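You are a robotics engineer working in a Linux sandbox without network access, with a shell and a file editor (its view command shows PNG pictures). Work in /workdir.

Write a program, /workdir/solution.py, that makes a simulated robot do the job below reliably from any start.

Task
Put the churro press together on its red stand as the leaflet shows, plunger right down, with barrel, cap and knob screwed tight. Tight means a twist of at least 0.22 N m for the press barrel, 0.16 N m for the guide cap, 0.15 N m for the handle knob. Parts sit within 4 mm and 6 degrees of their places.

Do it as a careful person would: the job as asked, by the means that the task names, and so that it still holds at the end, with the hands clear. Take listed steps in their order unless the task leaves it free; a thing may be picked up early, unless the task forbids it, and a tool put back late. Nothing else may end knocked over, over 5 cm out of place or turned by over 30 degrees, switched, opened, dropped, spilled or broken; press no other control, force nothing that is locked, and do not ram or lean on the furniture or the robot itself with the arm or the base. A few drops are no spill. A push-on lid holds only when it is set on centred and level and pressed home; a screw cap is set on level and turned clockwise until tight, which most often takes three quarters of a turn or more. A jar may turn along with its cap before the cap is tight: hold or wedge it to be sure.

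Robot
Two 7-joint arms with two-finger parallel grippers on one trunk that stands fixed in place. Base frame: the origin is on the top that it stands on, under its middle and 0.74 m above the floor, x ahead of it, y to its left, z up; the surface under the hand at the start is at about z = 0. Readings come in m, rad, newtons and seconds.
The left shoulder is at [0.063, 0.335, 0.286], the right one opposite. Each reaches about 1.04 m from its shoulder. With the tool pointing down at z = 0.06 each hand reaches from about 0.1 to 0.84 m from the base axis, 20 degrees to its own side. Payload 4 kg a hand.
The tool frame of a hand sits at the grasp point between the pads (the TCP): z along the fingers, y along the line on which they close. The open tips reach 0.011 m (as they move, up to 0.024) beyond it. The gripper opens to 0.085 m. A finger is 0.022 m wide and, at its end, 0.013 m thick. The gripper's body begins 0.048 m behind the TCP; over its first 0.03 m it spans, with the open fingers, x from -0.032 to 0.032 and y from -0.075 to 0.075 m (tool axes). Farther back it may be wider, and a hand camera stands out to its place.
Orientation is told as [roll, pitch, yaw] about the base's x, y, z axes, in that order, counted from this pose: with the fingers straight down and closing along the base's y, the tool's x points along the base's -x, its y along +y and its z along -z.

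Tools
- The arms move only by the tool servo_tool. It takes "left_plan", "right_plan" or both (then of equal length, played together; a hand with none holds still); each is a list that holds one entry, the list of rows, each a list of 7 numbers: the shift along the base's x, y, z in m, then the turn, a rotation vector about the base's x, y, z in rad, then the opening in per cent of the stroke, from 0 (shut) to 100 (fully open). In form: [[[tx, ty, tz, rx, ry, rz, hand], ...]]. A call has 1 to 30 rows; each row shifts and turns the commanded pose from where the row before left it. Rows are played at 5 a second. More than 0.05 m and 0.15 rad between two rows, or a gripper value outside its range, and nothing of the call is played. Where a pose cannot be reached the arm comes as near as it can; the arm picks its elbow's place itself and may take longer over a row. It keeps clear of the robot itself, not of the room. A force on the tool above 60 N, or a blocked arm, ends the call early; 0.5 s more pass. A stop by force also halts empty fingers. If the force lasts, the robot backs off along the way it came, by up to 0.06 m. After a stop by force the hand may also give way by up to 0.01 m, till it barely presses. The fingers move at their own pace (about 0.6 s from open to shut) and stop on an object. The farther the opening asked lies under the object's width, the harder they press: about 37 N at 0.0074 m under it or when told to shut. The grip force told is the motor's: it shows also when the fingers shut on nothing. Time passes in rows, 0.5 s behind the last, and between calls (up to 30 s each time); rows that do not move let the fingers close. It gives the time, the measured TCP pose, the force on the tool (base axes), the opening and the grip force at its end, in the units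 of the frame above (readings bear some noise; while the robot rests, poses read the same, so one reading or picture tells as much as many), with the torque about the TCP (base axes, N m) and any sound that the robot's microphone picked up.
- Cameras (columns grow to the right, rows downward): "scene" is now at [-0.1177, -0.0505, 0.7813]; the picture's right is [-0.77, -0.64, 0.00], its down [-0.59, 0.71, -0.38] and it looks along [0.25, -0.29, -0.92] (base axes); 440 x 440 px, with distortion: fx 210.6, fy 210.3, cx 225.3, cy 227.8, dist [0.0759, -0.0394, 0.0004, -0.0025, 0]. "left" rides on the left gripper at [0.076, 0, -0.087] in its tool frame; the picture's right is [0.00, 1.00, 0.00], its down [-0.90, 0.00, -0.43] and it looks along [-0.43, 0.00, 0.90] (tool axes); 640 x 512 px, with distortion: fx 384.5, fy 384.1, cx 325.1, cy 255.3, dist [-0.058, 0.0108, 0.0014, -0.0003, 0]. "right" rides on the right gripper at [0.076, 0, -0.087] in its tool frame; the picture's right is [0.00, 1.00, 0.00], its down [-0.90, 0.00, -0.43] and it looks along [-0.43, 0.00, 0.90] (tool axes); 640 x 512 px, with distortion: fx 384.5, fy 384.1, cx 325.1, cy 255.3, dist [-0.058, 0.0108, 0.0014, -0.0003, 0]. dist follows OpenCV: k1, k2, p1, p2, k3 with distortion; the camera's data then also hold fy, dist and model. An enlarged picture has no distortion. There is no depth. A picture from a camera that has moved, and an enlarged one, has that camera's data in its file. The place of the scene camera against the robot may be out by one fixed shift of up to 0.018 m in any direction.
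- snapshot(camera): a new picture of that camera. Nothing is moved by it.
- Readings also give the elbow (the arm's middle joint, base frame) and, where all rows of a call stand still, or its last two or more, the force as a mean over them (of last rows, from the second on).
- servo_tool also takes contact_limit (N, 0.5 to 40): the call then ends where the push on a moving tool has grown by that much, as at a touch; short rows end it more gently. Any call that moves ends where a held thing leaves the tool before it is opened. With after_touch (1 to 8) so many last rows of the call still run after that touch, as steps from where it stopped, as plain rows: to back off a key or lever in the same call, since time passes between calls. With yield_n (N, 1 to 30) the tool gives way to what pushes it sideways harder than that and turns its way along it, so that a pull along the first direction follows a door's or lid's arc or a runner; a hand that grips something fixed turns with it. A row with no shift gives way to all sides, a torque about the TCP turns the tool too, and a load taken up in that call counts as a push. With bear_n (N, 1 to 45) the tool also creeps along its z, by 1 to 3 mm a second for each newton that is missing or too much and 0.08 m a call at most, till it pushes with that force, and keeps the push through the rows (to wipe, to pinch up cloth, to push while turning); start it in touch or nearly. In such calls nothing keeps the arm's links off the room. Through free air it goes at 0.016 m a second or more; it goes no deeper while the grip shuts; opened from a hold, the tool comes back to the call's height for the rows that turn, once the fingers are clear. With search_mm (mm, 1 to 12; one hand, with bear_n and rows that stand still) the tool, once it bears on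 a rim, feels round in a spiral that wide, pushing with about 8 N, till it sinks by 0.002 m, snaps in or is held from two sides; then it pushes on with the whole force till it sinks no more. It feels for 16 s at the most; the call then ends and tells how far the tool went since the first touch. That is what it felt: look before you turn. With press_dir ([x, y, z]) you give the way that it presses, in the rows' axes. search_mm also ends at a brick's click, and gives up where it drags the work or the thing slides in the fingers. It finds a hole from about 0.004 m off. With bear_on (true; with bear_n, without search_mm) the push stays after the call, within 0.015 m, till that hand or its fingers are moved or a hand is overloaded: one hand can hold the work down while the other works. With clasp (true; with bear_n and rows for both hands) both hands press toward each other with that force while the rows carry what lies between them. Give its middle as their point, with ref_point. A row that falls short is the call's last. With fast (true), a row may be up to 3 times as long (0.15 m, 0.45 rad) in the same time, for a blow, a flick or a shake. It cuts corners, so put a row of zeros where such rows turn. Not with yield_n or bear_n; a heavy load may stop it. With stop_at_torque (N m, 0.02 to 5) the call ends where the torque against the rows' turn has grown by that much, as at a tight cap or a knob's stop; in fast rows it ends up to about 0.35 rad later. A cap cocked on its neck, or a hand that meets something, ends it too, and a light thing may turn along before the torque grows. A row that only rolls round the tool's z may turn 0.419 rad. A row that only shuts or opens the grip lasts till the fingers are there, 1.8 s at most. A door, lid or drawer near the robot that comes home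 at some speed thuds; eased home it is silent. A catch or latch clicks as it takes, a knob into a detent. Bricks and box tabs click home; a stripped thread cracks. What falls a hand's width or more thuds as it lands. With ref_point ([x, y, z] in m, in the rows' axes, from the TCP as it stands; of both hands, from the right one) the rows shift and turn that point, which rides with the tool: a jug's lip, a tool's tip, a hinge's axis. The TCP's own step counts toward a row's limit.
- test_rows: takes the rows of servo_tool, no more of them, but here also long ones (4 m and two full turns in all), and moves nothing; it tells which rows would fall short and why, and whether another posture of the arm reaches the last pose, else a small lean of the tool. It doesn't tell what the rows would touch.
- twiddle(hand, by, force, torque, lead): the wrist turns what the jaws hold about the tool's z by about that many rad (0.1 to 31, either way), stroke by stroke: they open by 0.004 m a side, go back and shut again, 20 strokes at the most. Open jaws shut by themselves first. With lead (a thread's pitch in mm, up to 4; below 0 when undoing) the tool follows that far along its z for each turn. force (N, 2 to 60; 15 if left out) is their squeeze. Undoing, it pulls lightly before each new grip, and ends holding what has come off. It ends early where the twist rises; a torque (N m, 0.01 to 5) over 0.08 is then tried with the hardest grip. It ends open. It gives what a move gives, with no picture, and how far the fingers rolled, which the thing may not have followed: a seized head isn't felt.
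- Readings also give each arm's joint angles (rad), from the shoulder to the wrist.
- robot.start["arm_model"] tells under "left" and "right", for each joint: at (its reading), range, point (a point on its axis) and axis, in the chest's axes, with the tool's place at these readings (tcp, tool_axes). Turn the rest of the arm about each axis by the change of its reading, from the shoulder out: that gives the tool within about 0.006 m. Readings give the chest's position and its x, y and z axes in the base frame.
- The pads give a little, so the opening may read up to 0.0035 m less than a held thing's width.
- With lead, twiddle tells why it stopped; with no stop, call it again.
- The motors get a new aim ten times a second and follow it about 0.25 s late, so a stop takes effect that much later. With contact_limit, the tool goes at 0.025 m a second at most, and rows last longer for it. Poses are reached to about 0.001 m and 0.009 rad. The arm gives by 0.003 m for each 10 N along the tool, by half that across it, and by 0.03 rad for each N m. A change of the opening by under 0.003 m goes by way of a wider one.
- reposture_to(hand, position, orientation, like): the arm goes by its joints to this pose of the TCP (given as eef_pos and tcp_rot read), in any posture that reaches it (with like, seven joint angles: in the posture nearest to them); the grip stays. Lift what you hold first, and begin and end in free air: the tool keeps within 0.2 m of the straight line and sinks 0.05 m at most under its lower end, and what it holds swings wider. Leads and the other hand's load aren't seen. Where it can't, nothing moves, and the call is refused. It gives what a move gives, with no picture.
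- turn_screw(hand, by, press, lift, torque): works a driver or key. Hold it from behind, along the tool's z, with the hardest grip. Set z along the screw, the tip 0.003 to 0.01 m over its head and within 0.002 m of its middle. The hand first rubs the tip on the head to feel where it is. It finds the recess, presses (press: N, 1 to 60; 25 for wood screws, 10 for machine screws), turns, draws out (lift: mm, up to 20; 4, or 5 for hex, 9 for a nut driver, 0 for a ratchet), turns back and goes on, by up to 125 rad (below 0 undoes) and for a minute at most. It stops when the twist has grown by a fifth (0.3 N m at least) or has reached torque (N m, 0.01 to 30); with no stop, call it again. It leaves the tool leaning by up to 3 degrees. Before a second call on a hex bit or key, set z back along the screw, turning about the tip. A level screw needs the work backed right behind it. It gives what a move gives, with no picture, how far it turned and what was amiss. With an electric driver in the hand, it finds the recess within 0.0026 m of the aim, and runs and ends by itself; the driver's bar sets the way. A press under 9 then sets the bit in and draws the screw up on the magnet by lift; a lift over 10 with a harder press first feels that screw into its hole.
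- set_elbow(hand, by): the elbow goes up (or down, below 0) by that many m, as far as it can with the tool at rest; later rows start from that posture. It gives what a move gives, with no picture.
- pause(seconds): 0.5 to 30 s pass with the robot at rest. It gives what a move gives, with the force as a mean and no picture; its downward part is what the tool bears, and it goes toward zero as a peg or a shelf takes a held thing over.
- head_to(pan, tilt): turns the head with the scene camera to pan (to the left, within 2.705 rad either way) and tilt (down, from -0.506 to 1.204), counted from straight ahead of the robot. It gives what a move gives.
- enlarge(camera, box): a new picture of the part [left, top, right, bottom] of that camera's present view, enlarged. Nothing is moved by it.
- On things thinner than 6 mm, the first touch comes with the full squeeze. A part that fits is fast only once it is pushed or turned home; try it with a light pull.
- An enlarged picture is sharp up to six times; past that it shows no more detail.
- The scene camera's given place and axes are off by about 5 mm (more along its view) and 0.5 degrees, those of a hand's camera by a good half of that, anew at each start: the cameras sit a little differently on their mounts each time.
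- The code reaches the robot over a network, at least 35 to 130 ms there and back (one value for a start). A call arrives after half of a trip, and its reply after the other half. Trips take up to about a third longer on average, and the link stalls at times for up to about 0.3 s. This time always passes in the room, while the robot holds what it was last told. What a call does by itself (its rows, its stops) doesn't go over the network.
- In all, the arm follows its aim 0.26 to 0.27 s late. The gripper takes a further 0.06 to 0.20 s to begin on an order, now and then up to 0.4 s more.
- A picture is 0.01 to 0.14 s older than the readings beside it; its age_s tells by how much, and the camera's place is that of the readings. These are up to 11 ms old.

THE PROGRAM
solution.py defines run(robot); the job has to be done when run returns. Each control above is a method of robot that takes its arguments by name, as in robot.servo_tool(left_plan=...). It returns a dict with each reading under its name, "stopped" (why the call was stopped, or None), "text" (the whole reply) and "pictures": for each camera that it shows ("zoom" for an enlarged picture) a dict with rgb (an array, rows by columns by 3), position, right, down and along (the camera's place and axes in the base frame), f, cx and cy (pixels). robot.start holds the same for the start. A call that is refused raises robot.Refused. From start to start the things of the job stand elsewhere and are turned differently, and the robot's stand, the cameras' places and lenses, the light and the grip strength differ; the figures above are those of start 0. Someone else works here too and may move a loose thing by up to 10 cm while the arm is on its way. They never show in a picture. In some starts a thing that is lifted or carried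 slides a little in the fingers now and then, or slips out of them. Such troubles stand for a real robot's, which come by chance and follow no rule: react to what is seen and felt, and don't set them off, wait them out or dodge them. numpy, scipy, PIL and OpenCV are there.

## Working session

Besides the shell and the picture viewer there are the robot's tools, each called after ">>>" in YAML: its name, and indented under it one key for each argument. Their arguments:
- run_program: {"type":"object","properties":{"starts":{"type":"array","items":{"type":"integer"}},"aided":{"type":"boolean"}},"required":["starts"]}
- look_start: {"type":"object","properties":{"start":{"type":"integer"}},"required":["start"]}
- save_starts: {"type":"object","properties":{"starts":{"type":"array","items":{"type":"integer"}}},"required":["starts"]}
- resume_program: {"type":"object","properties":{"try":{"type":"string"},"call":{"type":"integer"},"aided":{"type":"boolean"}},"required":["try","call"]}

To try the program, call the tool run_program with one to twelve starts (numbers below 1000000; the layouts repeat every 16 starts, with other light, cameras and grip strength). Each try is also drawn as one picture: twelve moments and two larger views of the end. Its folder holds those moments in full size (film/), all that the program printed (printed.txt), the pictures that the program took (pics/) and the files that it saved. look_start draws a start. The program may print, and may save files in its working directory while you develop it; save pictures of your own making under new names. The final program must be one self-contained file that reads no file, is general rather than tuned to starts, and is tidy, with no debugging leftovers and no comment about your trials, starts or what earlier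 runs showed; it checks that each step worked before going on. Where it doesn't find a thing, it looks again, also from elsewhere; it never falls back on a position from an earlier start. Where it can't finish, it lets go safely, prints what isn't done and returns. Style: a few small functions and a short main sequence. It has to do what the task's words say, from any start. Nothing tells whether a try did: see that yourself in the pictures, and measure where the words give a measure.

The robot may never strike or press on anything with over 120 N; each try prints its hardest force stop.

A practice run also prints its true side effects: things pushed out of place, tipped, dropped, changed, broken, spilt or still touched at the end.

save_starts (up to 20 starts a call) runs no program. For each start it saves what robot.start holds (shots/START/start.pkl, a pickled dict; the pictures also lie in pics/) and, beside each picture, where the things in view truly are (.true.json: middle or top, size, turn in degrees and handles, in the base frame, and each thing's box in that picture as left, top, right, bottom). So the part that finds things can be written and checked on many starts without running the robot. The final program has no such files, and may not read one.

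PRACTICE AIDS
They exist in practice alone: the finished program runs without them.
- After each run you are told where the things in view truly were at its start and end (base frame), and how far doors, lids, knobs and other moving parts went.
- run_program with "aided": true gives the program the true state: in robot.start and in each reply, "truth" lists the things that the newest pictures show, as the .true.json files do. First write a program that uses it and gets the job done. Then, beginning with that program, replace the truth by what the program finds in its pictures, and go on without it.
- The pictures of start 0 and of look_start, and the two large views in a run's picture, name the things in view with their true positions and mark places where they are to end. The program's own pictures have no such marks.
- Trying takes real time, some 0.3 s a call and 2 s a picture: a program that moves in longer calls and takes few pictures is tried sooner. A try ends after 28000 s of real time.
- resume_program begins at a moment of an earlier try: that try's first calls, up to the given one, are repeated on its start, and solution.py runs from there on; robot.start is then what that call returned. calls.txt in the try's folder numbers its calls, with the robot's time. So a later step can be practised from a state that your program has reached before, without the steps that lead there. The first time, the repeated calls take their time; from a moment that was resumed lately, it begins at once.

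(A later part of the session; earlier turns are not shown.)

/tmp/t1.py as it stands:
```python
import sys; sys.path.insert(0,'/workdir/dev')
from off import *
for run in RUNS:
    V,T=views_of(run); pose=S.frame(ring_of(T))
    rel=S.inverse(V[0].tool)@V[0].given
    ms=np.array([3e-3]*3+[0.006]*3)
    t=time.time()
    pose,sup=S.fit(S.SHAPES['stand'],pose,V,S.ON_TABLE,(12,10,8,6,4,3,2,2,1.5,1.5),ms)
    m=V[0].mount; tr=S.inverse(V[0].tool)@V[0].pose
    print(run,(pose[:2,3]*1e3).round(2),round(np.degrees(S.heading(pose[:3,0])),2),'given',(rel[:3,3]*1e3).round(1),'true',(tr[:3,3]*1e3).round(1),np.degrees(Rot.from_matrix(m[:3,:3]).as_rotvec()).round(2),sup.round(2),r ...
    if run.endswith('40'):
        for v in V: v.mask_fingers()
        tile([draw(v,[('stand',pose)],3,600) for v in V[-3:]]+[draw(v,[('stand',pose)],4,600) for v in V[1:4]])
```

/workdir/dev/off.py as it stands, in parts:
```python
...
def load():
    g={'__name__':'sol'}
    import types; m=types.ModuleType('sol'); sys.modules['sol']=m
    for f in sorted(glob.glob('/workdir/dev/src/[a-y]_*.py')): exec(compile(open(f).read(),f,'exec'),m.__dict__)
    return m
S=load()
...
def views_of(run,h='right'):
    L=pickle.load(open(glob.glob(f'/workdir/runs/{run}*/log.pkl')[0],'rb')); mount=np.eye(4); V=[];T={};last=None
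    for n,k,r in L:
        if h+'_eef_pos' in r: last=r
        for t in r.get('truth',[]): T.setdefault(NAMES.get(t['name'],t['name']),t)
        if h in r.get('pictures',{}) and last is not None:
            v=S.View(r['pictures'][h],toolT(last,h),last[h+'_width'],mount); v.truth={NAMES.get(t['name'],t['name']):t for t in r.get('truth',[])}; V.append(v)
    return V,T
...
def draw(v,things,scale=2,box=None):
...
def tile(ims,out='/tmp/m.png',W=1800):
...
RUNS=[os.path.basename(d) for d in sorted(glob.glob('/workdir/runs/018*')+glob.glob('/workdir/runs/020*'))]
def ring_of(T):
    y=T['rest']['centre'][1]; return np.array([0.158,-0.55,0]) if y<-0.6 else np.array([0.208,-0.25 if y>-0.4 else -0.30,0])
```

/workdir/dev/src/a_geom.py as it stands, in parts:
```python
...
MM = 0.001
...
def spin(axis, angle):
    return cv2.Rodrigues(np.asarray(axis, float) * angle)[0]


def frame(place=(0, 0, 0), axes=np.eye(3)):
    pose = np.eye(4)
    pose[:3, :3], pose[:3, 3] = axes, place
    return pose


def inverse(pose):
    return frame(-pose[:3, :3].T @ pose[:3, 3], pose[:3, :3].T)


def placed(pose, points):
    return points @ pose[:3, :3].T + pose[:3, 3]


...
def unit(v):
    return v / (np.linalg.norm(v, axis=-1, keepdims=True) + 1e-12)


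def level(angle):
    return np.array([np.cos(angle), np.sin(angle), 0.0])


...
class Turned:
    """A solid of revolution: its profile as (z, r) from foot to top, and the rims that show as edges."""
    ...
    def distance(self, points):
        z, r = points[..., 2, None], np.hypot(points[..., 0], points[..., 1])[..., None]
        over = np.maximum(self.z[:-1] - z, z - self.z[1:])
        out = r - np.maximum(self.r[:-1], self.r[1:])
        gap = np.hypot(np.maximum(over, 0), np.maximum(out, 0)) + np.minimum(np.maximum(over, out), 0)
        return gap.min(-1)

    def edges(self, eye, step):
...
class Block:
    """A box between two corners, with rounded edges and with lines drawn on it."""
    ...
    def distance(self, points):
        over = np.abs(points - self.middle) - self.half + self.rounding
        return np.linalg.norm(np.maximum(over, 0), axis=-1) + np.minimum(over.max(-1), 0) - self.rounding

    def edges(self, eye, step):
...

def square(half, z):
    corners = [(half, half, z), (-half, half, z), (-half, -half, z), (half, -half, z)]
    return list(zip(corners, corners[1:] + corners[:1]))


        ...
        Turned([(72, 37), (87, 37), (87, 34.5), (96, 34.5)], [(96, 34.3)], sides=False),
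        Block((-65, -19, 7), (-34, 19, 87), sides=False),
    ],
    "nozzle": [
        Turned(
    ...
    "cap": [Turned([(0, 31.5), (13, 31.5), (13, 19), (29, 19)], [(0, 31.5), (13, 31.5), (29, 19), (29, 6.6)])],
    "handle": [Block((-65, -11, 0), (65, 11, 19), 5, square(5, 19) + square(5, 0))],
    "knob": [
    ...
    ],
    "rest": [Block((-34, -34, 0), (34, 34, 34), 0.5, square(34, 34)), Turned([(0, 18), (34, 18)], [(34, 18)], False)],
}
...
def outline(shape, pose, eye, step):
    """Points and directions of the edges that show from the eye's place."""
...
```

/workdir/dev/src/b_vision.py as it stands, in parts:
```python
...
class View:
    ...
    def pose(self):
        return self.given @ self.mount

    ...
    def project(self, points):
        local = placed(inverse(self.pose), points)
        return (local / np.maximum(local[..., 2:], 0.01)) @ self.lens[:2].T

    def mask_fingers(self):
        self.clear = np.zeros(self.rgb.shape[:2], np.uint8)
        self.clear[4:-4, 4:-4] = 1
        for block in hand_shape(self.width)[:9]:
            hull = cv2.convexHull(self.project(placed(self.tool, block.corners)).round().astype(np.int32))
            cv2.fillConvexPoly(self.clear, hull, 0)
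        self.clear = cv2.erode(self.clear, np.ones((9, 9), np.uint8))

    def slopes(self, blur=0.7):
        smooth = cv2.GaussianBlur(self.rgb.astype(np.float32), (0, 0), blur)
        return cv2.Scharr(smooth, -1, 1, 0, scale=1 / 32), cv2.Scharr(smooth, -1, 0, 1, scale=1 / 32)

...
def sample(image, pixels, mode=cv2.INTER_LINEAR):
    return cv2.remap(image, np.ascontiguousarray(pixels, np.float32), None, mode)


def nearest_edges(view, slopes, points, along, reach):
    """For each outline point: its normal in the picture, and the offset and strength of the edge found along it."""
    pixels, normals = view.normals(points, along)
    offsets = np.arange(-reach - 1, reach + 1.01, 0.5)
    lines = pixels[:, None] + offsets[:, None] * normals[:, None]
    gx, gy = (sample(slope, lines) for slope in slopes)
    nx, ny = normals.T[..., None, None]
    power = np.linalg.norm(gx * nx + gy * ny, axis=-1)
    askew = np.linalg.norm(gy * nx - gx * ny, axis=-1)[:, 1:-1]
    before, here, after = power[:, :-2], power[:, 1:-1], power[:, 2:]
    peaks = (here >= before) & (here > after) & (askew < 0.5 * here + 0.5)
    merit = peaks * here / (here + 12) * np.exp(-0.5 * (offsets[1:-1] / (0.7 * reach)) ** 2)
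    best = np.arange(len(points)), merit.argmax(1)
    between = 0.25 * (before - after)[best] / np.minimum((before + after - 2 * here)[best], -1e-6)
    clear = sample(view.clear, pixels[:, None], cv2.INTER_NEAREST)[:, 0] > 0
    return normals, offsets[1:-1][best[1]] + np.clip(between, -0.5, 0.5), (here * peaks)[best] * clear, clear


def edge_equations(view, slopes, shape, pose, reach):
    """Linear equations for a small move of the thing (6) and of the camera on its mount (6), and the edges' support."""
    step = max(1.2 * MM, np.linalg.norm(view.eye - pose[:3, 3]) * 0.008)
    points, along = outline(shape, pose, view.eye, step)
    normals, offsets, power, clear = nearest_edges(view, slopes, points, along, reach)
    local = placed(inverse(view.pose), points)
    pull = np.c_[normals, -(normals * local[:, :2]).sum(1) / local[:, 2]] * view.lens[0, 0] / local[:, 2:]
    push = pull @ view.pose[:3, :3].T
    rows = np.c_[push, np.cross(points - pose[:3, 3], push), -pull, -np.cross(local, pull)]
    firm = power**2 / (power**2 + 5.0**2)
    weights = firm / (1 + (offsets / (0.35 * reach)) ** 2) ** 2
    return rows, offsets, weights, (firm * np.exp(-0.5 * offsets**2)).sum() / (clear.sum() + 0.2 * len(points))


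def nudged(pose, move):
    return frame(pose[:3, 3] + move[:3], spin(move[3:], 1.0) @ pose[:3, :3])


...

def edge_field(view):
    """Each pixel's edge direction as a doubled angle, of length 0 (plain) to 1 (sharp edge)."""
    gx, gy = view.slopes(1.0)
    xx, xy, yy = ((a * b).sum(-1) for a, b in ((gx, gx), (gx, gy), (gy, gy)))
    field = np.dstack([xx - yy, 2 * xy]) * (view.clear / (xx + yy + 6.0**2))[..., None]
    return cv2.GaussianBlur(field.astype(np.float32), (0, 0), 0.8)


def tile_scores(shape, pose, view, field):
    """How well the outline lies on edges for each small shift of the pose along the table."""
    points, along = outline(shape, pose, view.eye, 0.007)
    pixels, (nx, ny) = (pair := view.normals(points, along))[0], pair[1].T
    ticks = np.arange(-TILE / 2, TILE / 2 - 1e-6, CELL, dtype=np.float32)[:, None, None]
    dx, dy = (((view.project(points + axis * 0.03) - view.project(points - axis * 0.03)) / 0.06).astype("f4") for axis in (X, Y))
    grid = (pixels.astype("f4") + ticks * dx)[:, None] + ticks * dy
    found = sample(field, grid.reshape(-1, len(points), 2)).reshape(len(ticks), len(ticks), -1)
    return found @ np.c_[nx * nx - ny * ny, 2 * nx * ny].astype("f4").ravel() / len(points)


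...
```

View /tmp/m.png

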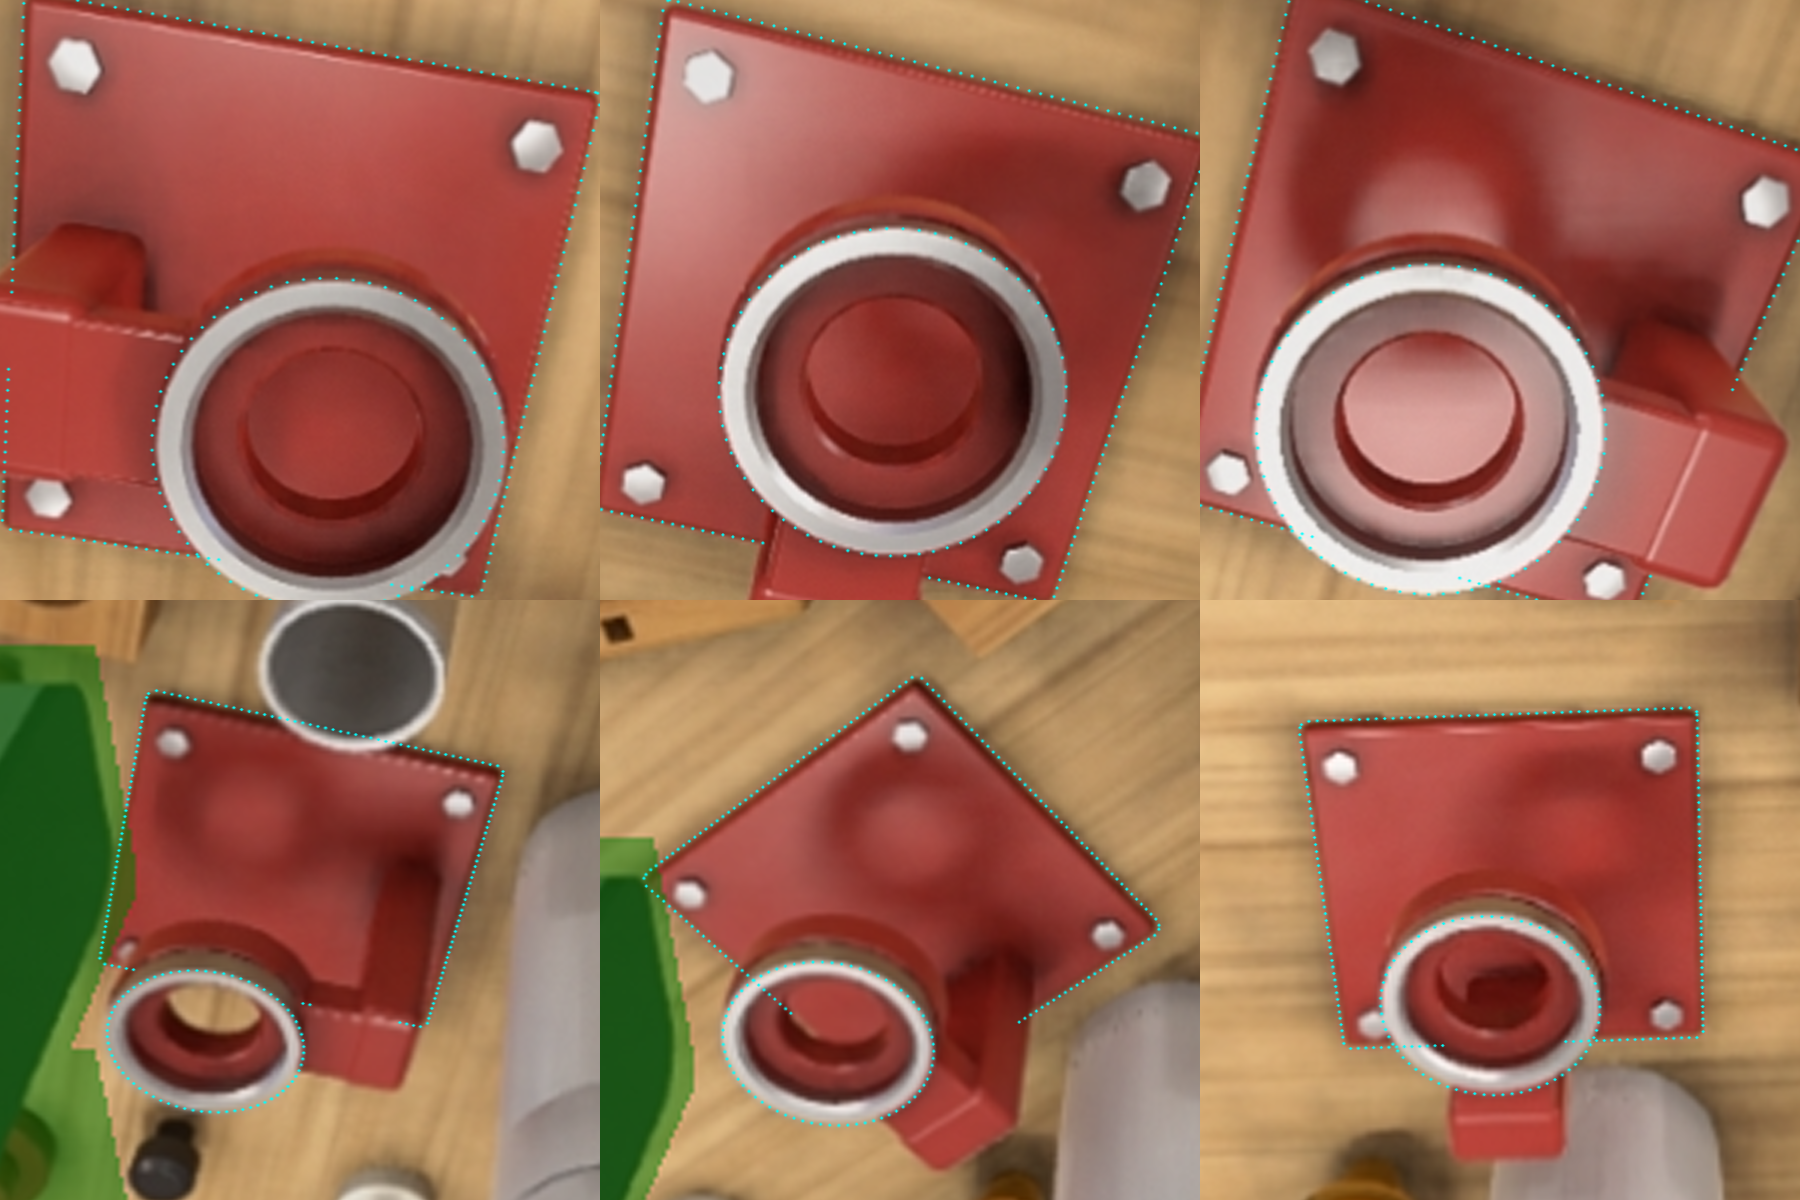

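View /workdir/start0/pics/000_scene.png

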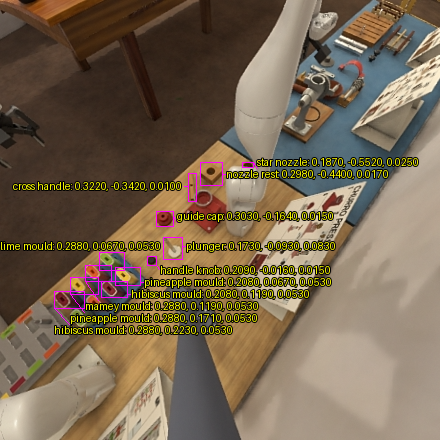

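```bash
cd /workdir; python3 - <<'E'
import re
p='dev/src/b_vision.py'; s=open(p).read()
s=s.replace('''def edge_equations(view, slopes, shape, pose, reach):
    """Linear equations for a small move of the thing (6) and of the camera on its mount (6), and the edges' support."""
    step = max(1.2 * MM, np.linalg.norm(view.eye - pose[:3, 3]) * 0.008)
    points, along = outline(shape, pose, view.eye, step)
    normals, offsets, power, clear = nearest_edges(view, slopes, points, along, reach)
''','''def slid_edges(view, points, along, reach):
    """As nearest_edges, but for the shift in the picture that suits the whole outline best."""
    pixels, normals = view.normals(points, along)
    ticks = np.arange(-reach, reach + 0.1)
    shifts = np.stack(np.meshgrid(ticks, ticks), -1).reshape(-1, 2)
    scores = sample(edge_field(view), pixels + shifts[:, None]).reshape(len(shifts), -1) @ doubled(normals).ravel()
    best = shifts[(scores * np.exp(-0.2 * (shifts**2).sum(1) / reach**2)).argmax()]
    clear = sample(view.clear, pixels[:, None], cv2.INTER_NEAREST)[:, 0] > 0
    return normals, normals @ best, 5.0 * clear, clear


def edge_equations(view, slopes, shape, pose, reach):
    """Linear equations for a small move of the thing (6) and of the camera on its mount (6), and the edges' support."""
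    step = max(1.2 * MM, np.linalg.norm(view.eye - pose[:3, 3]) * 0.008)
    points, along = outline(shape, pose, view.eye, step)
    if reach > 8:
        normals, offsets, power, clear = slid_edges(view, points, along, reach)
    else:
        normals, offsets, power, clear = nearest_edges(view, slopes, points, along, reach)
''')
s=s.replace("weights = firm / (1 + (offsets / (0.35 * reach)) ** 2) ** 2","weights = firm / (1 + (offsets / (0.35 * reach)) ** 2 * (reach <= 8)) ** 2")
s=s.replace('''def tile_scores(''','''def doubled(normals):
    nx, ny = normals.T
    return np.c_[nx * nx - ny * ny, 2 * nx * ny].astype(np.float32)


def tile_scores(''')
s=s.replace("pixels, (nx, ny) = (pair := view.normals(points, along))[0], pair[1].T","pixels, normals = view.normals(points, along)")
s=s.replace('''np.c_[nx * nx - ny * ny, 2 * nx * ny].astype("f4").ravel() / len(points)''','''doubled(normals).ravel() / len(points)''')
open(p,'w').write(s)
p='dev/src/a_geom.py'; s=open(p).read()
s=s.replace("Block((-65, -19, 7), (-34, 19, 87), sides=False),","Block((-80, -19, 72), (-30, 19, 87), sides=False),\n        Block((-80, -19, 7), (-58, 19, 87), sides=False),")
open(p,'w').write(s)
E
sed -i 's/(12,10,8,6,4,3,2,2,1.5,1.5)/(24,12,4,3,2,2,1.5,1.5)/' /tmp/t1.py; python3 /tmp/t1.py
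```

```text
018_start16 [ 208.07 -300.59] 0.12 given [ 76.8  -0.1 -85.6] true [ 79.    0.  -88.5] [-0.31  0.04 -0.2 ] [0.49 0.65 0.65 0.65 0.52 0.64 0.67 0.61] 1.5
018_start17 [ 157.18 -550.01] 0.09 given [ 76.4   0.3 -85.7] true [ 74.1   1.  -89.2] [ 0.23  0.01 -0.05] [0.58 0.65 0.62 0.41 0.56 0.59 0.62 0.49] 1.2
018_start18 [ 207.68 -300.52] -0.02 given [ 76.6  -0.3 -85.2] true [ 75.1  -0.1 -88.7] [-0.1   0.35  0.08] [0.55 0.68 0.66 0.7  0.59 0.64 0.7  0.6 ] 1.3
018_start21 [ 158.35 -550.15] 0.11 given [ 75.8  -0.5 -85.6] true [ 76.4   1.7 -84.8] [-0.04 -0.2  -0.09] [0.63 0.62 0.66 0.54 0.54 0.63 0.6  0.51] 1.2
018_start22 [ 207.4  -300.29] 0.06 given [ 76.6  -0.4 -85.3] true [ 76.3  -4.1 -91.7] [-0.32 -0.06 -0.11] [0.51 0.45 0.67 0.73 0.67 0.64 0.71 0.55] 1.7
018_start28 [ 158.47 -550.7 ] 0.12 given [ 76.6  -0.1 -85.6] true [ 72.6   1.9 -84.5] [-0.09 -0.15 -0.2 ] [0.63 0.65 0.67 0.58 0.61 0.64 0.58 0.56] 1.2
020_start35 [ 158.57 -550.27] -0.04 given [ 76.7  -0.3 -85.6] true [ 78.9  -0.7 -85.4] [0.04 0.26 0.1 ] [0.52 0.68 0.67 0.53 0.54 0.51 0.65 0.58 0.56] 1.6
020_start36 [ 157.74 -550.32] -0.04 given [ 76.7  -0.1 -85.4] true [ 77.2   4.2 -86.3] [-0.16 -0.09  0.03] [0.56 0.67 0.64 0.52 0.58 0.43 0.65 0.62 0.51] 1.6
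020_start37 [ 157.58 -550.48] 0.08 given [ 76.9  -0.3 -85. ] true [ 79.   -0.5 -90.7] [-0.2   0.18 -0.03] [0.51 0.63 0.65 0.49 0.49 0.43 0.58 0.55 0.53] 1.5
020_start38 [ 207.89 -300.29] 0.3 given [ 76.5   0.3 -85.5] true [ 80.4  -0.3 -87.3] [-0.01 -0.34 -0.21] [0.39 0.4  0.43 0.48 0.56 0.51 0.33 0.33 0.36] 1.4
020_start39 [ 207.15 -249.67] -0.04 given [ 76.2   0.2 -85.5] true [ 77.    3.5 -90.1] [-0.    0.5   0.19] [0.33 0.57 0.56 0.66 0.57 0.59 0.54 0.53 0.44] 1.5
020_start40 [ 207.99 -300.69] 0.09 given [ 76.8  -0.2 -85. ] true [ 80.   -0.  -89.4] [0.23 0.02 0.09] [0.61 0.65 0.7  0.69 0.73 0.65 0.66 0.72 0.66] 1.5
020_start41 [ 158.34 -549.93] 0.12 given [ 76.1  -0.6 -85.5] true [ 76.3   1.8 -84.9] [0.15 0.01 0.08] [0.49 0.6  0.6  0.57 0.5  0.48 0.65 0.58 0.51] 1.5
020_start42 [ 206.91 -300.33] 0.1 given [ 76.9  -0.3 -85.5] true [ 74.2  -1.9 -90.1] [-0.26  0.44 -0.14] [0.48 0.61 0.7  0.7  0.73 0.62 0.62 0.7  0.58] 1.3
020_start43 [ 157.9  -549.76] 0.12 given [ 76.2  -0.6 -85. ] true [ 82.3  -0.5 -87. ] [ 0.39  0.18 -0.02] [0.47 0.61 0.62 0.42 0.47 0.39 0.42 0.37 0.36] 1.3
020_start45 [ 156.84 -549.31] 0.23 given [ 75.9   0.1 -84.9] true [ 72.9   2.3 -87.4] [ 0.09 -0.05 -0.29] [0.48 0.64 0.65 0.54 0.54 0.49 0.6  0.62 0.54] 1.4
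020_start46 [ 207.8  -300.66] 0.17 given [ 76.6  -0.4 -85.9] true [ 74.4   0.2 -86.6] [-0.13 -0.09  0.12] [0.59 0.67 0.68 0.67 0.7  0.57 0.59 0.67 0.61] 1.1
020_start47 [ 207.48 -300.33] 0.12 given [ 75.9  -0.3 -85.3] true [ 78.3  -3.2 -86.2] [ 0.38 -0.06 -0.12] [0.52 0.53 0.71 0.68 0.72 0.66 0.61 0.7  0.64] 1.2
```

```bash
cd /workdir; cat > /tmp/t2.py <<'E'
import sys; sys.path.insert(0,'/workdir/dev')
from off import *
ims=[]
for run in ['020_start38','020_start43']:
    V,T=views_of(run); pose=S.frame(ring_of(T))
    ms=np.array([3e-3]*3+[0.006]*3)
    pose,sup=S.fit(S.SHAPES['stand'],pose,V,S.ON_TABLE,(24,12,4,3,2,2,1.5,1.5),ms)
    for v in V: v.mask_fingers()
    ims+=[draw(v,[('stand',pose)],2.5,600) for v in V[-3:]]
tile(ims)
E
python3 /tmp/t2.py
```

```text
(no output)
```

View /tmp/m.png

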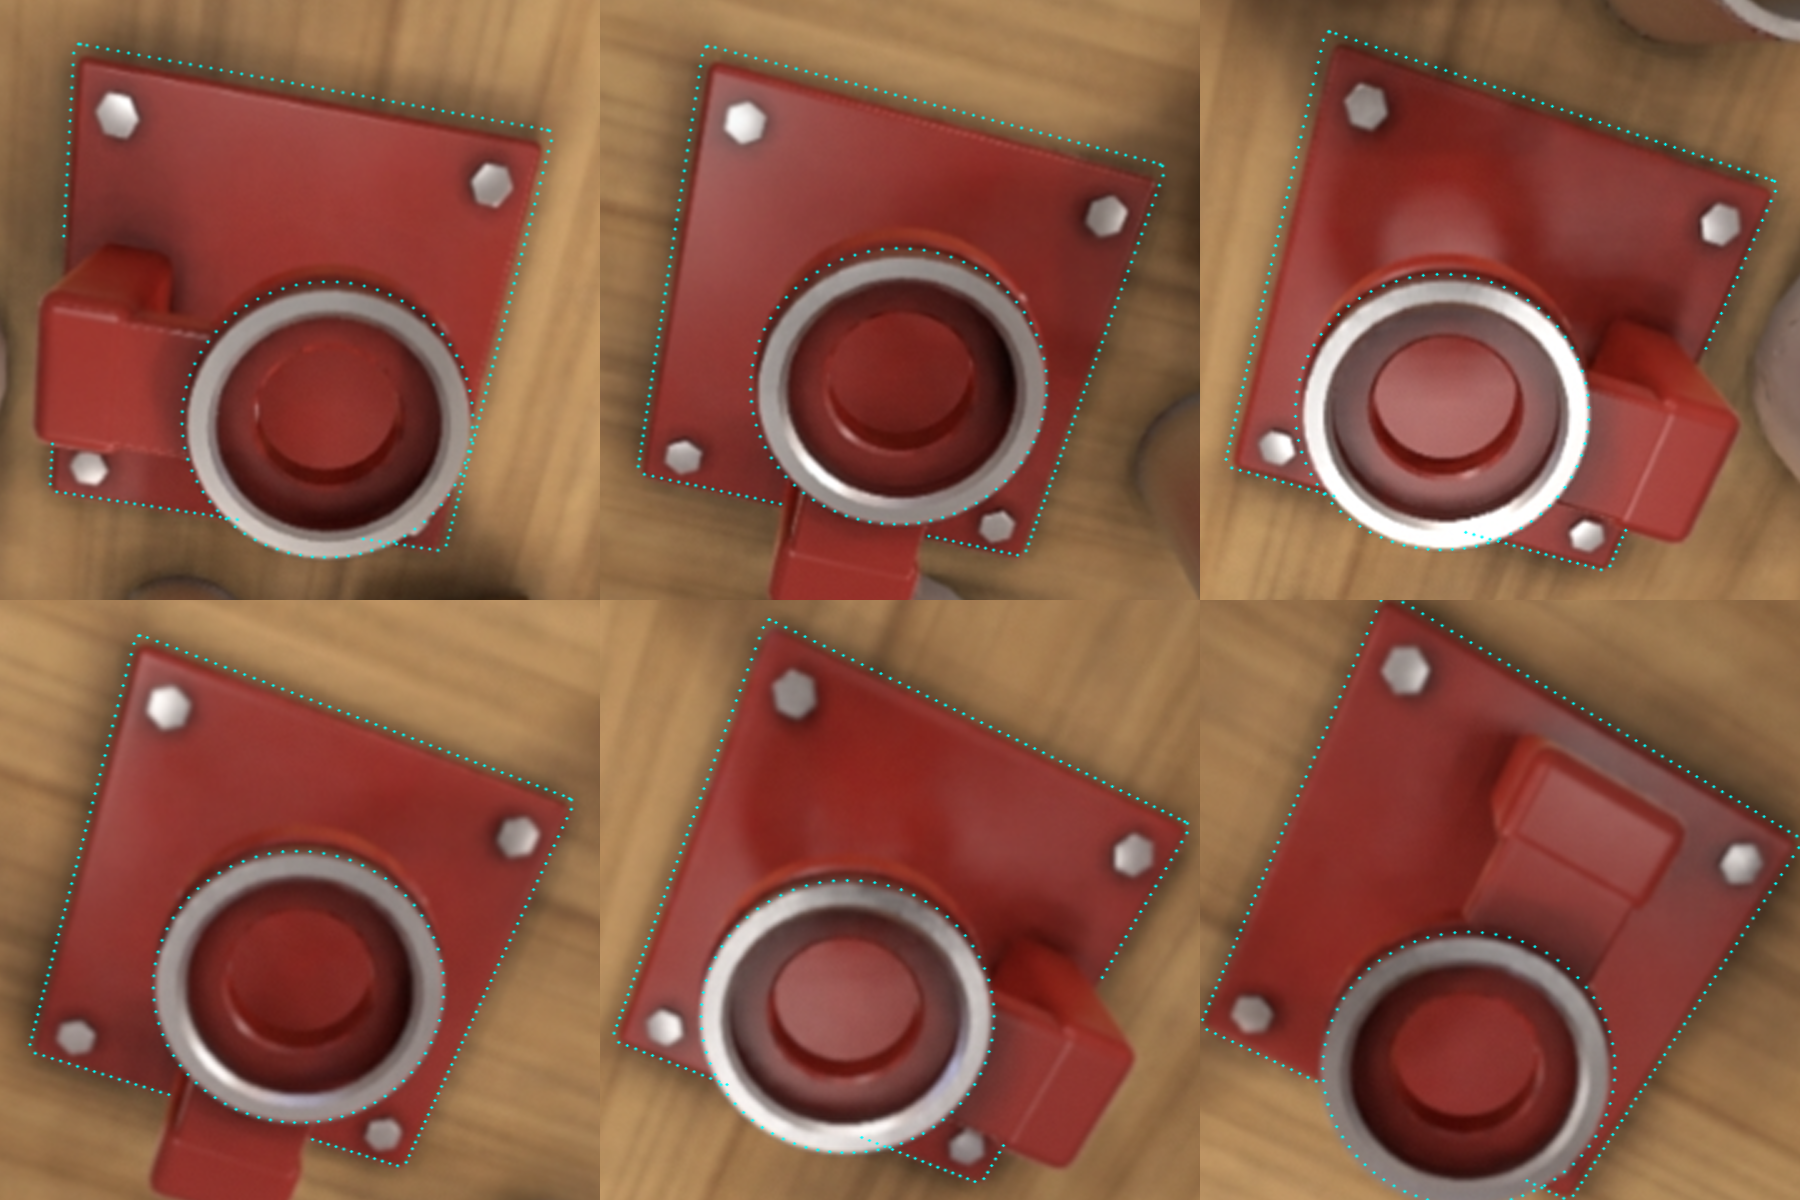

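```bash
cd /workdir; python3 - <<'E'
p='dev/src/b_vision.py'; s=open(p).read()
a=s.index('def slid_edges'); b=s.index('def edge_equations')
s=s[:a]+'''def slid_edges(view, points, along, reach):
    """As nearest_edges, but for the shift and scale in the picture that suit the whole outline best."""
    pixels, normals = view.normals(points, along)
    ticks, field = np.linspace(-reach, reach, 25), edge_field(view, reach / 12, 120 / reach)
    shifts = np.stack(np.meshgrid(ticks, ticks), -1).reshape(-1, 1, 2)
    moves = np.vstack([shifts + growth * (pixels - pixels.mean(0)) for growth in (-0.04, -0.02, 0, 0.02, 0.04)])
    thin = slice(None, None, 1 + len(points) // 120)
    scores = sample(field, pixels[thin] + moves[:, thin]).reshape(len(moves), -1) @ doubled(normals[thin]).ravel()
    best = moves[(scores * np.exp(-0.2 * (moves[:, thin] ** 2).sum(2).mean(1) / reach**2)).argmax()]
    clear = sample(view.clear, pixels[:, None], cv2.INTER_NEAREST)[:, 0] > 0
    return normals, (normals * best).sum(1), 5.0 * clear, clear


'''+s[b:]
s=s.replace("def edge_field(view):","def edge_field(view, blur=1.0, faint=6.0):").replace("view.slopes(1.0)","view.slopes(blur)").replace("yy + 6.0**2","yy + faint**2")
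s=s.replace("here / (here + 12)","here / (here + 25)")
open(p,'w').write(s)
E
sed -i 's/(24,12,4,3,2,2,1.5,1.5)/(24,12,5,4,3,2,2,1.5,1.5)/' /tmp/t1.py; python3 /tmp/t1.py
```

```text
018_start16 [ 208.15 -300.59] 0.12 given [ 76.8  -0.1 -85.6] true [ 79.1  -0.  -89.2] [-0.26  0.04 -0.24] [0.49 0.65 0.66 0.65 0.52 0.6  0.67 0.6 ] 1.7
018_start17 [ 157.32 -550.09] -0.04 given [ 76.4   0.3 -85.7] true [ 74.3   1.  -90. ] [ 0.26  0.01 -0.05] [0.58 0.65 0.62 0.41 0.56 0.6  0.61 0.5 ] 1.6
018_start18 [ 207.61 -300.51] -0.03 given [ 76.6  -0.3 -85.2] true [ 75.1  -0.3 -88.9] [-0.09  0.37  0.09] [0.56 0.67 0.66 0.7  0.58 0.65 0.7  0.59] 1.7
018_start21 [ 158.31 -550.14] 0.16 given [ 75.8  -0.5 -85.6] true [ 76.4   1.7 -84.5] [-0.06 -0.19 -0.08] [0.64 0.62 0.67 0.53 0.54 0.64 0.6  0.51] 1.6
018_start22 [ 207.84 -300.32] 0.02 given [ 76.6  -0.4 -85.3] true [ 76.6  -4.2 -92.4] [-0.29 -0.03 -0.03] [0.5  0.44 0.68 0.73 0.67 0.62 0.72 0.55] 1.6
018_start28 [ 158.32 -550.53] 0.12 given [ 76.6  -0.1 -85.6] true [ 72.4   1.8 -83.6] [-0.13 -0.14 -0.19] [0.64 0.66 0.67 0.58 0.61 0.68 0.61 0.52] 1.6
020_start35 [ 158.59 -550.27] -0.08 given [ 76.7  -0.3 -85.6] true [ 78.9  -0.7 -85.6] [0.04 0.26 0.1 ] [0.52 0.68 0.66 0.53 0.54 0.52 0.66 0.58 0.57] 2.0
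020_start36 [ 157.81 -550.35] -0.1 given [ 76.7  -0.1 -85.4] true [ 77.3   4.2 -86.6] [-0.13 -0.09  0.01] [0.56 0.66 0.65 0.51 0.58 0.41 0.64 0.61 0.51] 1.8
020_start37 [ 157.74 -550.65] 0.14 given [ 76.9  -0.3 -85. ] true [ 79.8  -0.2 -91.8] [-0.19  0.13 -0.08] [0.52 0.61 0.65 0.51 0.48 0.45 0.61 0.63 0.5 ] 1.6
020_start38 [ 207.39 -300.48] 0.11 given [ 76.5   0.3 -85.5] true [ 82.2  -2.5 -93.7] [ 0.29  0.01 -0.22] [0.4  0.4  0.57 0.65 0.68 0.54 0.56 0.64 0.62] 1.7
020_start39 [ 207.29 -249.69] -0.1 given [ 76.2   0.2 -85.5] true [ 78.    3.5 -90.8] [-0.02  0.54  0.32] [0.31 0.57 0.55 0.67 0.54 0.59 0.51 0.68 0.56] 1.9
020_start40 [ 208.45 -300.58] 0.09 given [ 76.8  -0.2 -85. ] true [ 80.6  -0.2 -90.9] [0.28 0.03 0.04] [0.61 0.65 0.72 0.7  0.73 0.64 0.56 0.71 0.64] 1.6
020_start41 [ 158.34 -549.93] 0.13 given [ 76.1  -0.6 -85.5] true [ 76.3   1.8 -84.9] [0.15 0.01 0.08] [0.49 0.6  0.6  0.57 0.5  0.47 0.65 0.58 0.52] 1.8
020_start42 [ 206.81 -300.34] 0.1 given [ 76.9  -0.3 -85.5] true [ 74.1  -2.1 -90.2] [-0.25  0.46 -0.13] [0.48 0.61 0.69 0.71 0.72 0.62 0.62 0.71 0.58] 1.8
020_start43 [ 158.22 -550.29] 0.11 given [ 76.2  -0.6 -85. ] true [ 84.1   0.4 -89.2] [ 0.37  0.05 -0.03] [0.52 0.63 0.64 0.45 0.49 0.41 0.62 0.57 0.52] 1.9
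020_start45 [ 157.22 -549.5 ] 0.16 given [ 75.9   0.1 -84.9] true [ 73.4   2.1 -88. ] [ 0.1  -0.04 -0.31] [0.49 0.63 0.65 0.55 0.54 0.47 0.58 0.61 0.49] 2.0
020_start46 [ 207.85 -300.64] 0.17 given [ 76.6  -0.4 -85.9] true [ 74.4   0.1 -86.7] [-0.12 -0.08  0.11] [0.59 0.66 0.68 0.67 0.7  0.58 0.59 0.68 0.61] 1.8
020_start47 [ 207.64 -300.25] 0.13 given [ 75.9  -0.3 -85.3] true [ 78.4  -3.5 -86.3] [ 0.38 -0.03 -0.11] [0.5  0.52 0.71 0.69 0.74 0.66 0.62 0.72 0.65] 2.0
```

```bash
cd /workdir; cat > /tmp/t3.py <<'E'
import sys; sys.path.insert(0,'/workdir/dev')
from off import *
D=[]
for run in RUNS:
    V,T=views_of(run); pose=S.frame(ring_of(T))
    ms=np.array([3e-3]*3+[0.006]*3)
    pose,sup=S.fit(S.SHAPES['stand'],pose,V,S.ON_TABLE,(24,12,5,4,3,2,2,1.5,1.5),ms)
    obs=[]
    for i,v in enumerate(V):
        v.mask_fingers()
        f=v.rgb.astype(np.float32); red=(f[...,0]-f[...,1])/(f.sum(-1)+30)
        g=f[...,1]
        for k,(a,b) in enumerate([(1,1),(1,-1),(-1,1),(-1,-1)]):
            P=S.placed(pose,np.array([-.014+a*.057,b*.057,.010]))
            ray=S.placed(S.inverse(pose),P+np.linspace(.01,.2,60)[:,None]*S.unit(v.eye-P))
            if min(s.distance(ray).min() for s in S.SHAPES['stand'][1:])<0.012: continue
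            u=v.project(P); r=0.0105*v.lens[0,0]/np.linalg.norm(v.eye-P)
            if not(20<u[0]<620 and 20<u[1]<490) or not v.clear[int(u[1]),int(u[0])]: continue
            yy,xx=np.mgrid[:512,:640]
            for it in range(3):
                m=np.hypot(xx-u[0],yy-u[1])<r
                lo,hi=np.percentile(red[m],[10,80]); w=np.clip(((lo+hi)/2-red[m])/(hi-lo)*3+.5,0,1)
                u=np.array([w@xx[m],w@yy[m]])/w.sum()
            rad=np.sqrt(w.sum()/np.pi)/r*10.5
            if 4<rad<7.5 and hi-lo>0.12: obs.append((i,'bolt',(a,b),u,rad))
        sl=v.slopes()
        for nm,z,r in (('out',96,34.3),('in',96,29.5),('in2',93.8,27.3),('hole',87,18)):
            P,A=S.Turned([(0,0),(1,0)],[(z,r)],False).edges(v.eye,0.004); P2=S.placed(pose,P);A2=A@pose[:3,:3].T
            n,o,p,c=S.nearest_edges(v,sl,P2,A2,2)
            ok=p>10
            if ok.sum()>10: obs.append((i,nm,(P[ok]/[r,r,z]*1e3,n[ok]),(v.project(P2)+o[:,None]*n)[ok],0))
    D.append((run,ring_of(T),[(v.given,v.lens,v.tool) for v in V],V[0].mount.copy(),obs))
pickle.dump(D,open('/tmp/ba.pkl','wb'))
print(np.median([o[4] for d in D for o in d[4] if o[1]=='bolt']))
E
python3 /tmp/t3.py; cat > /tmp/t4.py <<'E'
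import sys; sys.path.insert(0,'/workdir/dev')
from off import *
from scipy.optimize import least_squares
D=pickle.load(open('/tmp/ba.pkl','rb'))
def res(d,g,x,free=False):
    run,ring,cams,m0,obs=d; M=S.nudged(np.eye(4),x[:6]*[1e-3,1e-3,1e-3,1e-3,1e-3,1e-3]); pose=S.frame(ring+[x[6]*1e-3,x[7]*1e-3,x[9]*1e-3],S.spin(S.UP,x[8]*1e-3)); out=[]
    for i,nm,a,u,_ in obs:
        G,K,_=cams[i]; C=S.inverse(G@M)
        def pr(P): l=S.placed(C,S.placed(pose,P*1e-3)); return (l/l[...,2:]*[1+x[10]*1e-3,1+x[10]*1e-3,1])@K[:2].T
        if nm=='bolt': out.append(2*(pr(np.array([g[0]+a[0]*g[1],a[1]*g[2],g[3]]))-u))
        elif nm in('out',):
            out.append(((pr(a[0]*[g[4],g[4],g[5]])-u)*a[1]).sum(1))
    return np.concatenate(out)
g=np.array([-14,57,57,10,34.3,96.])
for mode in ('fixed','free','freez','freef'):
    pri=np.array([1/4]*3+[1/6]*3+([50,50,50] if mode=='fixed' else [.1,.1,.1])+[.1 if mode=='freez' else 50,.1 if mode=='freef' else 50])
    X=np.zeros((len(D),11))
    def F(z): 
        g=z[:6];X=z[6:].reshape(-1,11)
        return np.concatenate([np.r_[res(d,g,x),x*pri] for d,x in zip(D,X)])
    n=[len(res(d,g,X[0]))+11 for d in D]; sp=np.zeros((sum(n),6+X.size),bool); sp[:,:6]=1; c=np.r_[0,np.cumsum(n)]
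    for i in range(len(D)): sp[c[i]:c[i+1],6+11*i:17+11*i]=1
    r=least_squares(F,np.r_[g,X.ravel()],jac_sparsity=sp,loss='soft_l1',f_scale=0.5,max_nfev=25,x_scale='jac',tr_options=dict(atol=1e-10,btol=1e-10))
    X=r.x[6:].reshape(-1,11); np.set_printoptions(precision=2,suppress=True,linewidth=150)
    print(mode,r.x[:6],'cost',r.cost,'med',np.median(abs(r.fun)));print(' mean',X.mean(0));print(' std ',X.std(0))
    if mode=='free': print(X[:,6:9].T)
E
python3 /tmp/t4.py
```

```text
6.672595562633736
fixed [-14.91  56.13  56.09   9.84  34.14  94.29] cost 640.8445748021815 med 0.19756247528305548
 mean [ 0.31 -0.53 -0.61 -0.9   1.35 -0.58  0.09 -0.18  0.    0.    0.  ]
 std  [2.   2.49 3.43 3.88 3.2  2.96 0.3  0.29 0.   0.   0.  ]
free [-14.96  56.14  56.12   9.78  34.15  94.29] cost 351.2640279264463 med 0.16977512722096133
 mean [ 0.32 -0.5  -0.68 -0.76  1.39 -0.5   0.14 -0.25  0.75  0.    0.  ]
 std  [2.01 2.5  3.4  3.82 3.21 2.87 0.4  0.38 2.   0.   0.  ]
[[ 0.44 -0.53  0.2   0.49  0.09  0.49  0.71 -0.01  0.03 -0.34 -0.09  0.63  0.48 -0.62  0.35 -0.52  0.37  0.29]
 [-0.64  0.   -0.59 -0.01 -0.34 -0.45 -0.22 -0.26 -0.52 -0.58  0.48 -0.67  0.11 -0.35 -0.11  0.68 -0.71 -0.32]
 [ 2.32  1.44 -1.82  0.13 -0.84 -1.65 -3.12 -0.31  1.11  5.49 -0.64  2.31  1.03  0.74 -0.17  2.18  2.59  2.8 ]]
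freez [-14.96  56.14  56.12   9.55  34.15  94.06] cost 348.6690156466163 med 0.1697459036618041
 mean [ 0.32 -0.6  -0.48 -0.75  1.38 -0.5   0.14 -0.25  0.75  0.    0.  ]
 std  [2.01 2.74 1.61 3.81 3.21 2.87 0.4  0.38 1.98 2.82 0.  ]
freef [-14.98  56.16  56.13   9.19  34.18  93.7 ] cost 335.77191840551967 med 0.16391189694165853
 mean [ 0.33 -0.74 -0.92 -0.86  1.36 -0.5   0.13 -0.25  0.74  0.    2.13]
 std  [2.01 2.49 3.24 3.92 3.18 2.91 0.4  0.38 1.97 0.   2.31]
```

```bash
cd /workdir; python3 - <<'E'
p='dev/src/a_geom.py'; s=open(p).read()
a=s.index('def square('); b=s.index('    "nozzle": [')
s=s[:a]+'''def polygon(count, radius, centre):
    corners = [centre + radius * level((2 * i + 1) * np.pi / count) for i in range(count)]
    return list(zip(corners, corners[1:] + corners[:1]))


BOLTS = sum((polygon(12, 6.2, (x, y, 10.5)) for x in (-71, 41) for y in (-56, 56)), [])
SHAPES = {
    "stand": [
        Block((-85, -70, 0), (55, 70, 7), 1, BOLTS),
        Turned([(72, 37), (87, 37), (87, 34.2), (94.5, 34.2)], [(94.4, 34.15)], sides=False),
        Block((-80, -19, 72), (-30, 19, 87), sides=False),
        Block((-80, -19, 7), (-56, 19, 87), sides=False),
    ],
'''+s[b:]
s=s.replace("square(5, 19) + square(5, 0)","polygon(4, 7, (0, 0, 19)) + polygon(4, 7, (0, 0, 0))").replace("square(34, 34)","polygon(4, 48, (0, 0, 34))")
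open(p,'w').write(s)
E
cat > /tmp/t1.py <<'E'
import sys; sys.path.insert(0,'/workdir/dev')
from off import *
import copy
ref=np.array([[0.44,-0.53,0.2,0.49,0.09,0.49,0.71,-0.01,0.03,-0.34,-0.09,0.63,0.48,-0.62,0.35,-0.52,0.37,0.29],[-0.64,0.,-0.59,-0.01,-0.34,-0.45,-0.22,-0.26,-0.52,-0.58,0.48,-0.67,0.11,-0.35,-0.11,0.68,-0.71,-0.32]]).T
marks=copy.deepcopy(S.SHAPES['stand']); marks[0].sides=False
E1=[];E2=[];out={}
for run,rf in zip(RUNS,ref):
    V,T=views_of(run); pose=S.frame(ring_of(T))
    ms=np.array([3e-3]*3+[0.006]*3)
    pose,sup=S.fit(S.SHAPES['stand'],pose,V,S.ON_TABLE,(24,12,5,4,3,2,2,1.5),ms)
    e1=(pose[:2,3]-ring_of(T)[:2])*1e3-rf; m1=V[0].mount[:3,3]*1e3
    pose,sup2=S.fit(marks,pose,V,S.ON_TABLE,(3,2,2,2),ms)
    e2=(pose[:2,3]-ring_of(T)[:2])*1e3-rf; E1.append(e1);E2.append(e2)
    print(run,e1.round(2),e2.round(2),m1.round(1),(V[0].mount[:3,3]*1e3).round(1),sup.round(2),sup2.round(2))
    out[run]=(pose,V[0].mount.copy())
    if run.endswith('43'):
        for v in V: v.mask_fingers()
        tile([draw(v,[('stand',pose)],3,600) for v in V[-3:]]+[draw(v,[('stand',pose)],4,600) for v in V[1:4]])
print(np.mean(E1,0),np.std(E1,0),np.mean(E2,0),np.std(E2,0))
pickle.dump(out,open('/workdir/dev/cal.pkl','wb'))
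E
python3 /tmp/t1.py
```

```text
018_start16 [-0.04  0.  ] [-0.02 -0.  ] [ 0.1 -2.  -2.3] [ 0.3 -2.1 -1.7] [0.47 0.65 0.67 0.64 0.54 0.67 0.67 0.66] [0.56 0.69 0.72 0.67 0.75 0.76 0.79 0.78]
018_start17 [ 0.04 -0.  ] [ 0.02 -0.01] [ 0.1  2.5 -0.7] [ 0.2  2.5 -0.1] [0.6  0.66 0.65 0.5  0.54 0.62 0.64 0.55] [0.73 0.77 0.73 0.58 0.57 0.78 0.78 0.71]
018_start18 [-0.07 -0.02] [-0.02 -0.02] [ 0.2  1.8 -1.3] [ 0.4  1.7 -0.6] [0.57 0.67 0.69 0.71 0.57 0.67 0.7  0.65] [0.66 0.72 0.74 0.71 0.78 0.75 0.79 0.76]
018_start21 [ 0.06 -0.03] [-0.01  0.  ] [ 1.7 -2.2  2.9] [ 1.7 -2.3  3.6] [0.67 0.67 0.68 0.59 0.48 0.65 0.66 0.62] [0.74 0.78 0.75 0.58 0.51 0.79 0.77 0.7 ]
018_start22 [-0.03  0.02] [ 0.02 -0.02] [-3.7  1.5 -4.4] [-3.6  1.7 -4.1] [0.49 0.41 0.69 0.71 0.67 0.68 0.72 0.66] [0.6  0.52 0.75 0.74 0.79 0.75 0.78 0.77]
018_start28 [ 0.05 -0.03] [-0.   -0.01] [1.2 1.7 5.8] [1.2 1.7 6.3] [0.67 0.68 0.7  0.61 0.54 0.68 0.67 0.65] [0.74 0.78 0.73 0.59 0.55 0.79 0.77 0.71]
020_start35 [ 0.07 -0.01] [ 0.01 -0.  ] [-0.9 -3.2  0.9] [-0.9 -3.1  1.6] [0.56 0.67 0.68 0.58 0.56 0.54 0.6  0.65 0.64] [0.71 0.75 0.73 0.63 0.44 0.67 0.76 0.76 0.74]
020_start36 [0.05 0.01] [0.02 0.02] [ 3.6 -0.9  0.8] [ 3.7 -0.9  1.3] [0.6  0.66 0.66 0.58 0.55 0.5  0.64 0.64 0.61] [0.74 0.73 0.72 0.63 0.47 0.66 0.78 0.77 0.7 ]
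020_start37 [ 0.04 -0.01] [ 0.02 -0.01] [-0.4 -0.7 -5.4] [-0.3 -0.7 -4.7] [0.56 0.63 0.68 0.58 0.49 0.47 0.63 0.63 0.58] [0.71 0.76 0.75 0.64 0.51 0.69 0.8  0.77 0.71]
020_start38 [ 0.01 -0.03] [-0.01 -0.02] [-2.7 -3.1 -7.5] [-2.4 -2.9 -7.1] [0.38 0.44 0.54 0.67 0.68 0.54 0.63 0.62 0.62] [0.51 0.56 0.58 0.7  0.79 0.76 0.76 0.78 0.77]
020_start39 [ 0.13 -0.09] [0.06 0.05] [ 3.8  0.2 -4.6] [ 4.   0.1 -3.8] [0.32 0.6  0.52 0.66 0.56 0.61 0.54 0.63 0.65] [0.41 0.67 0.55 0.7  0.67 0.79 0.75 0.61 0.77]
020_start40 [ 0.   -0.03] [-0.03  0.01] [ 0.1 -2.4 -4.2] [ 0.2 -2.2 -4. ] [0.56 0.64 0.71 0.71 0.73 0.61 0.69 0.7  0.69] [0.59 0.63 0.76 0.7  0.76 0.76 0.74 0.76 0.75]
020_start41 [ 0.04 -0.02] [-0.    0.01] [ 2.  -1.6  2.5] [ 2.  -1.6  3.1] [0.54 0.59 0.64 0.62 0.52 0.5  0.61 0.59 0.57] [0.7  0.69 0.71 0.64 0.45 0.61 0.77 0.74 0.7 ]
020_start42 [-0.09 -0.04] [0.01 0.01] [-1.9  3.4 -1.9] [-1.8  3.3 -1.5] [0.42 0.63 0.68 0.7  0.71 0.62 0.64 0.68 0.69] [0.46 0.64 0.75 0.73 0.75 0.79 0.71 0.77 0.77]
020_start43 [ 0.06 -0.07] [ 0.02 -0.03] [ 0.6 -6.2 -5.4] [ 0.7 -6.3 -4.5] [0.55 0.6  0.66 0.52 0.5  0.51 0.59 0.62 0.58] [0.67 0.7  0.71 0.64 0.44 0.68 0.78 0.78 0.72]
020_start45 [ 0.06 -0.02] [0.03 0.01] [1.4 2.5 0.3] [1.5 2.7 0.7] [0.51 0.62 0.67 0.59 0.57 0.48 0.61 0.65 0.58] [0.66 0.75 0.77 0.62 0.58 0.67 0.78 0.76 0.69]
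020_start46 [-0.02 -0.02] [-0.02 -0.  ] [0.7 1.  1.6] [0.9 1.1 2. ] [0.56 0.66 0.69 0.69 0.69 0.54 0.65 0.67 0.64] [0.61 0.65 0.72 0.71 0.77 0.75 0.75 0.78 0.77]
020_start47 [ 0.04 -0.  ] [0.04 0.  ] [-3.3 -3.  -0.6] [-3.2 -2.8 -0.7] [0.49 0.55 0.7  0.7  0.73 0.61 0.69 0.7  0.68] [0.5  0.64 0.75 0.73 0.77 0.76 0.75 0.77 0.76]
[ 0.02252848 -0.02167755] [0.05204699 0.02537393] [ 0.00706993 -0.00150213] [0.02224077 0.01750692]
```

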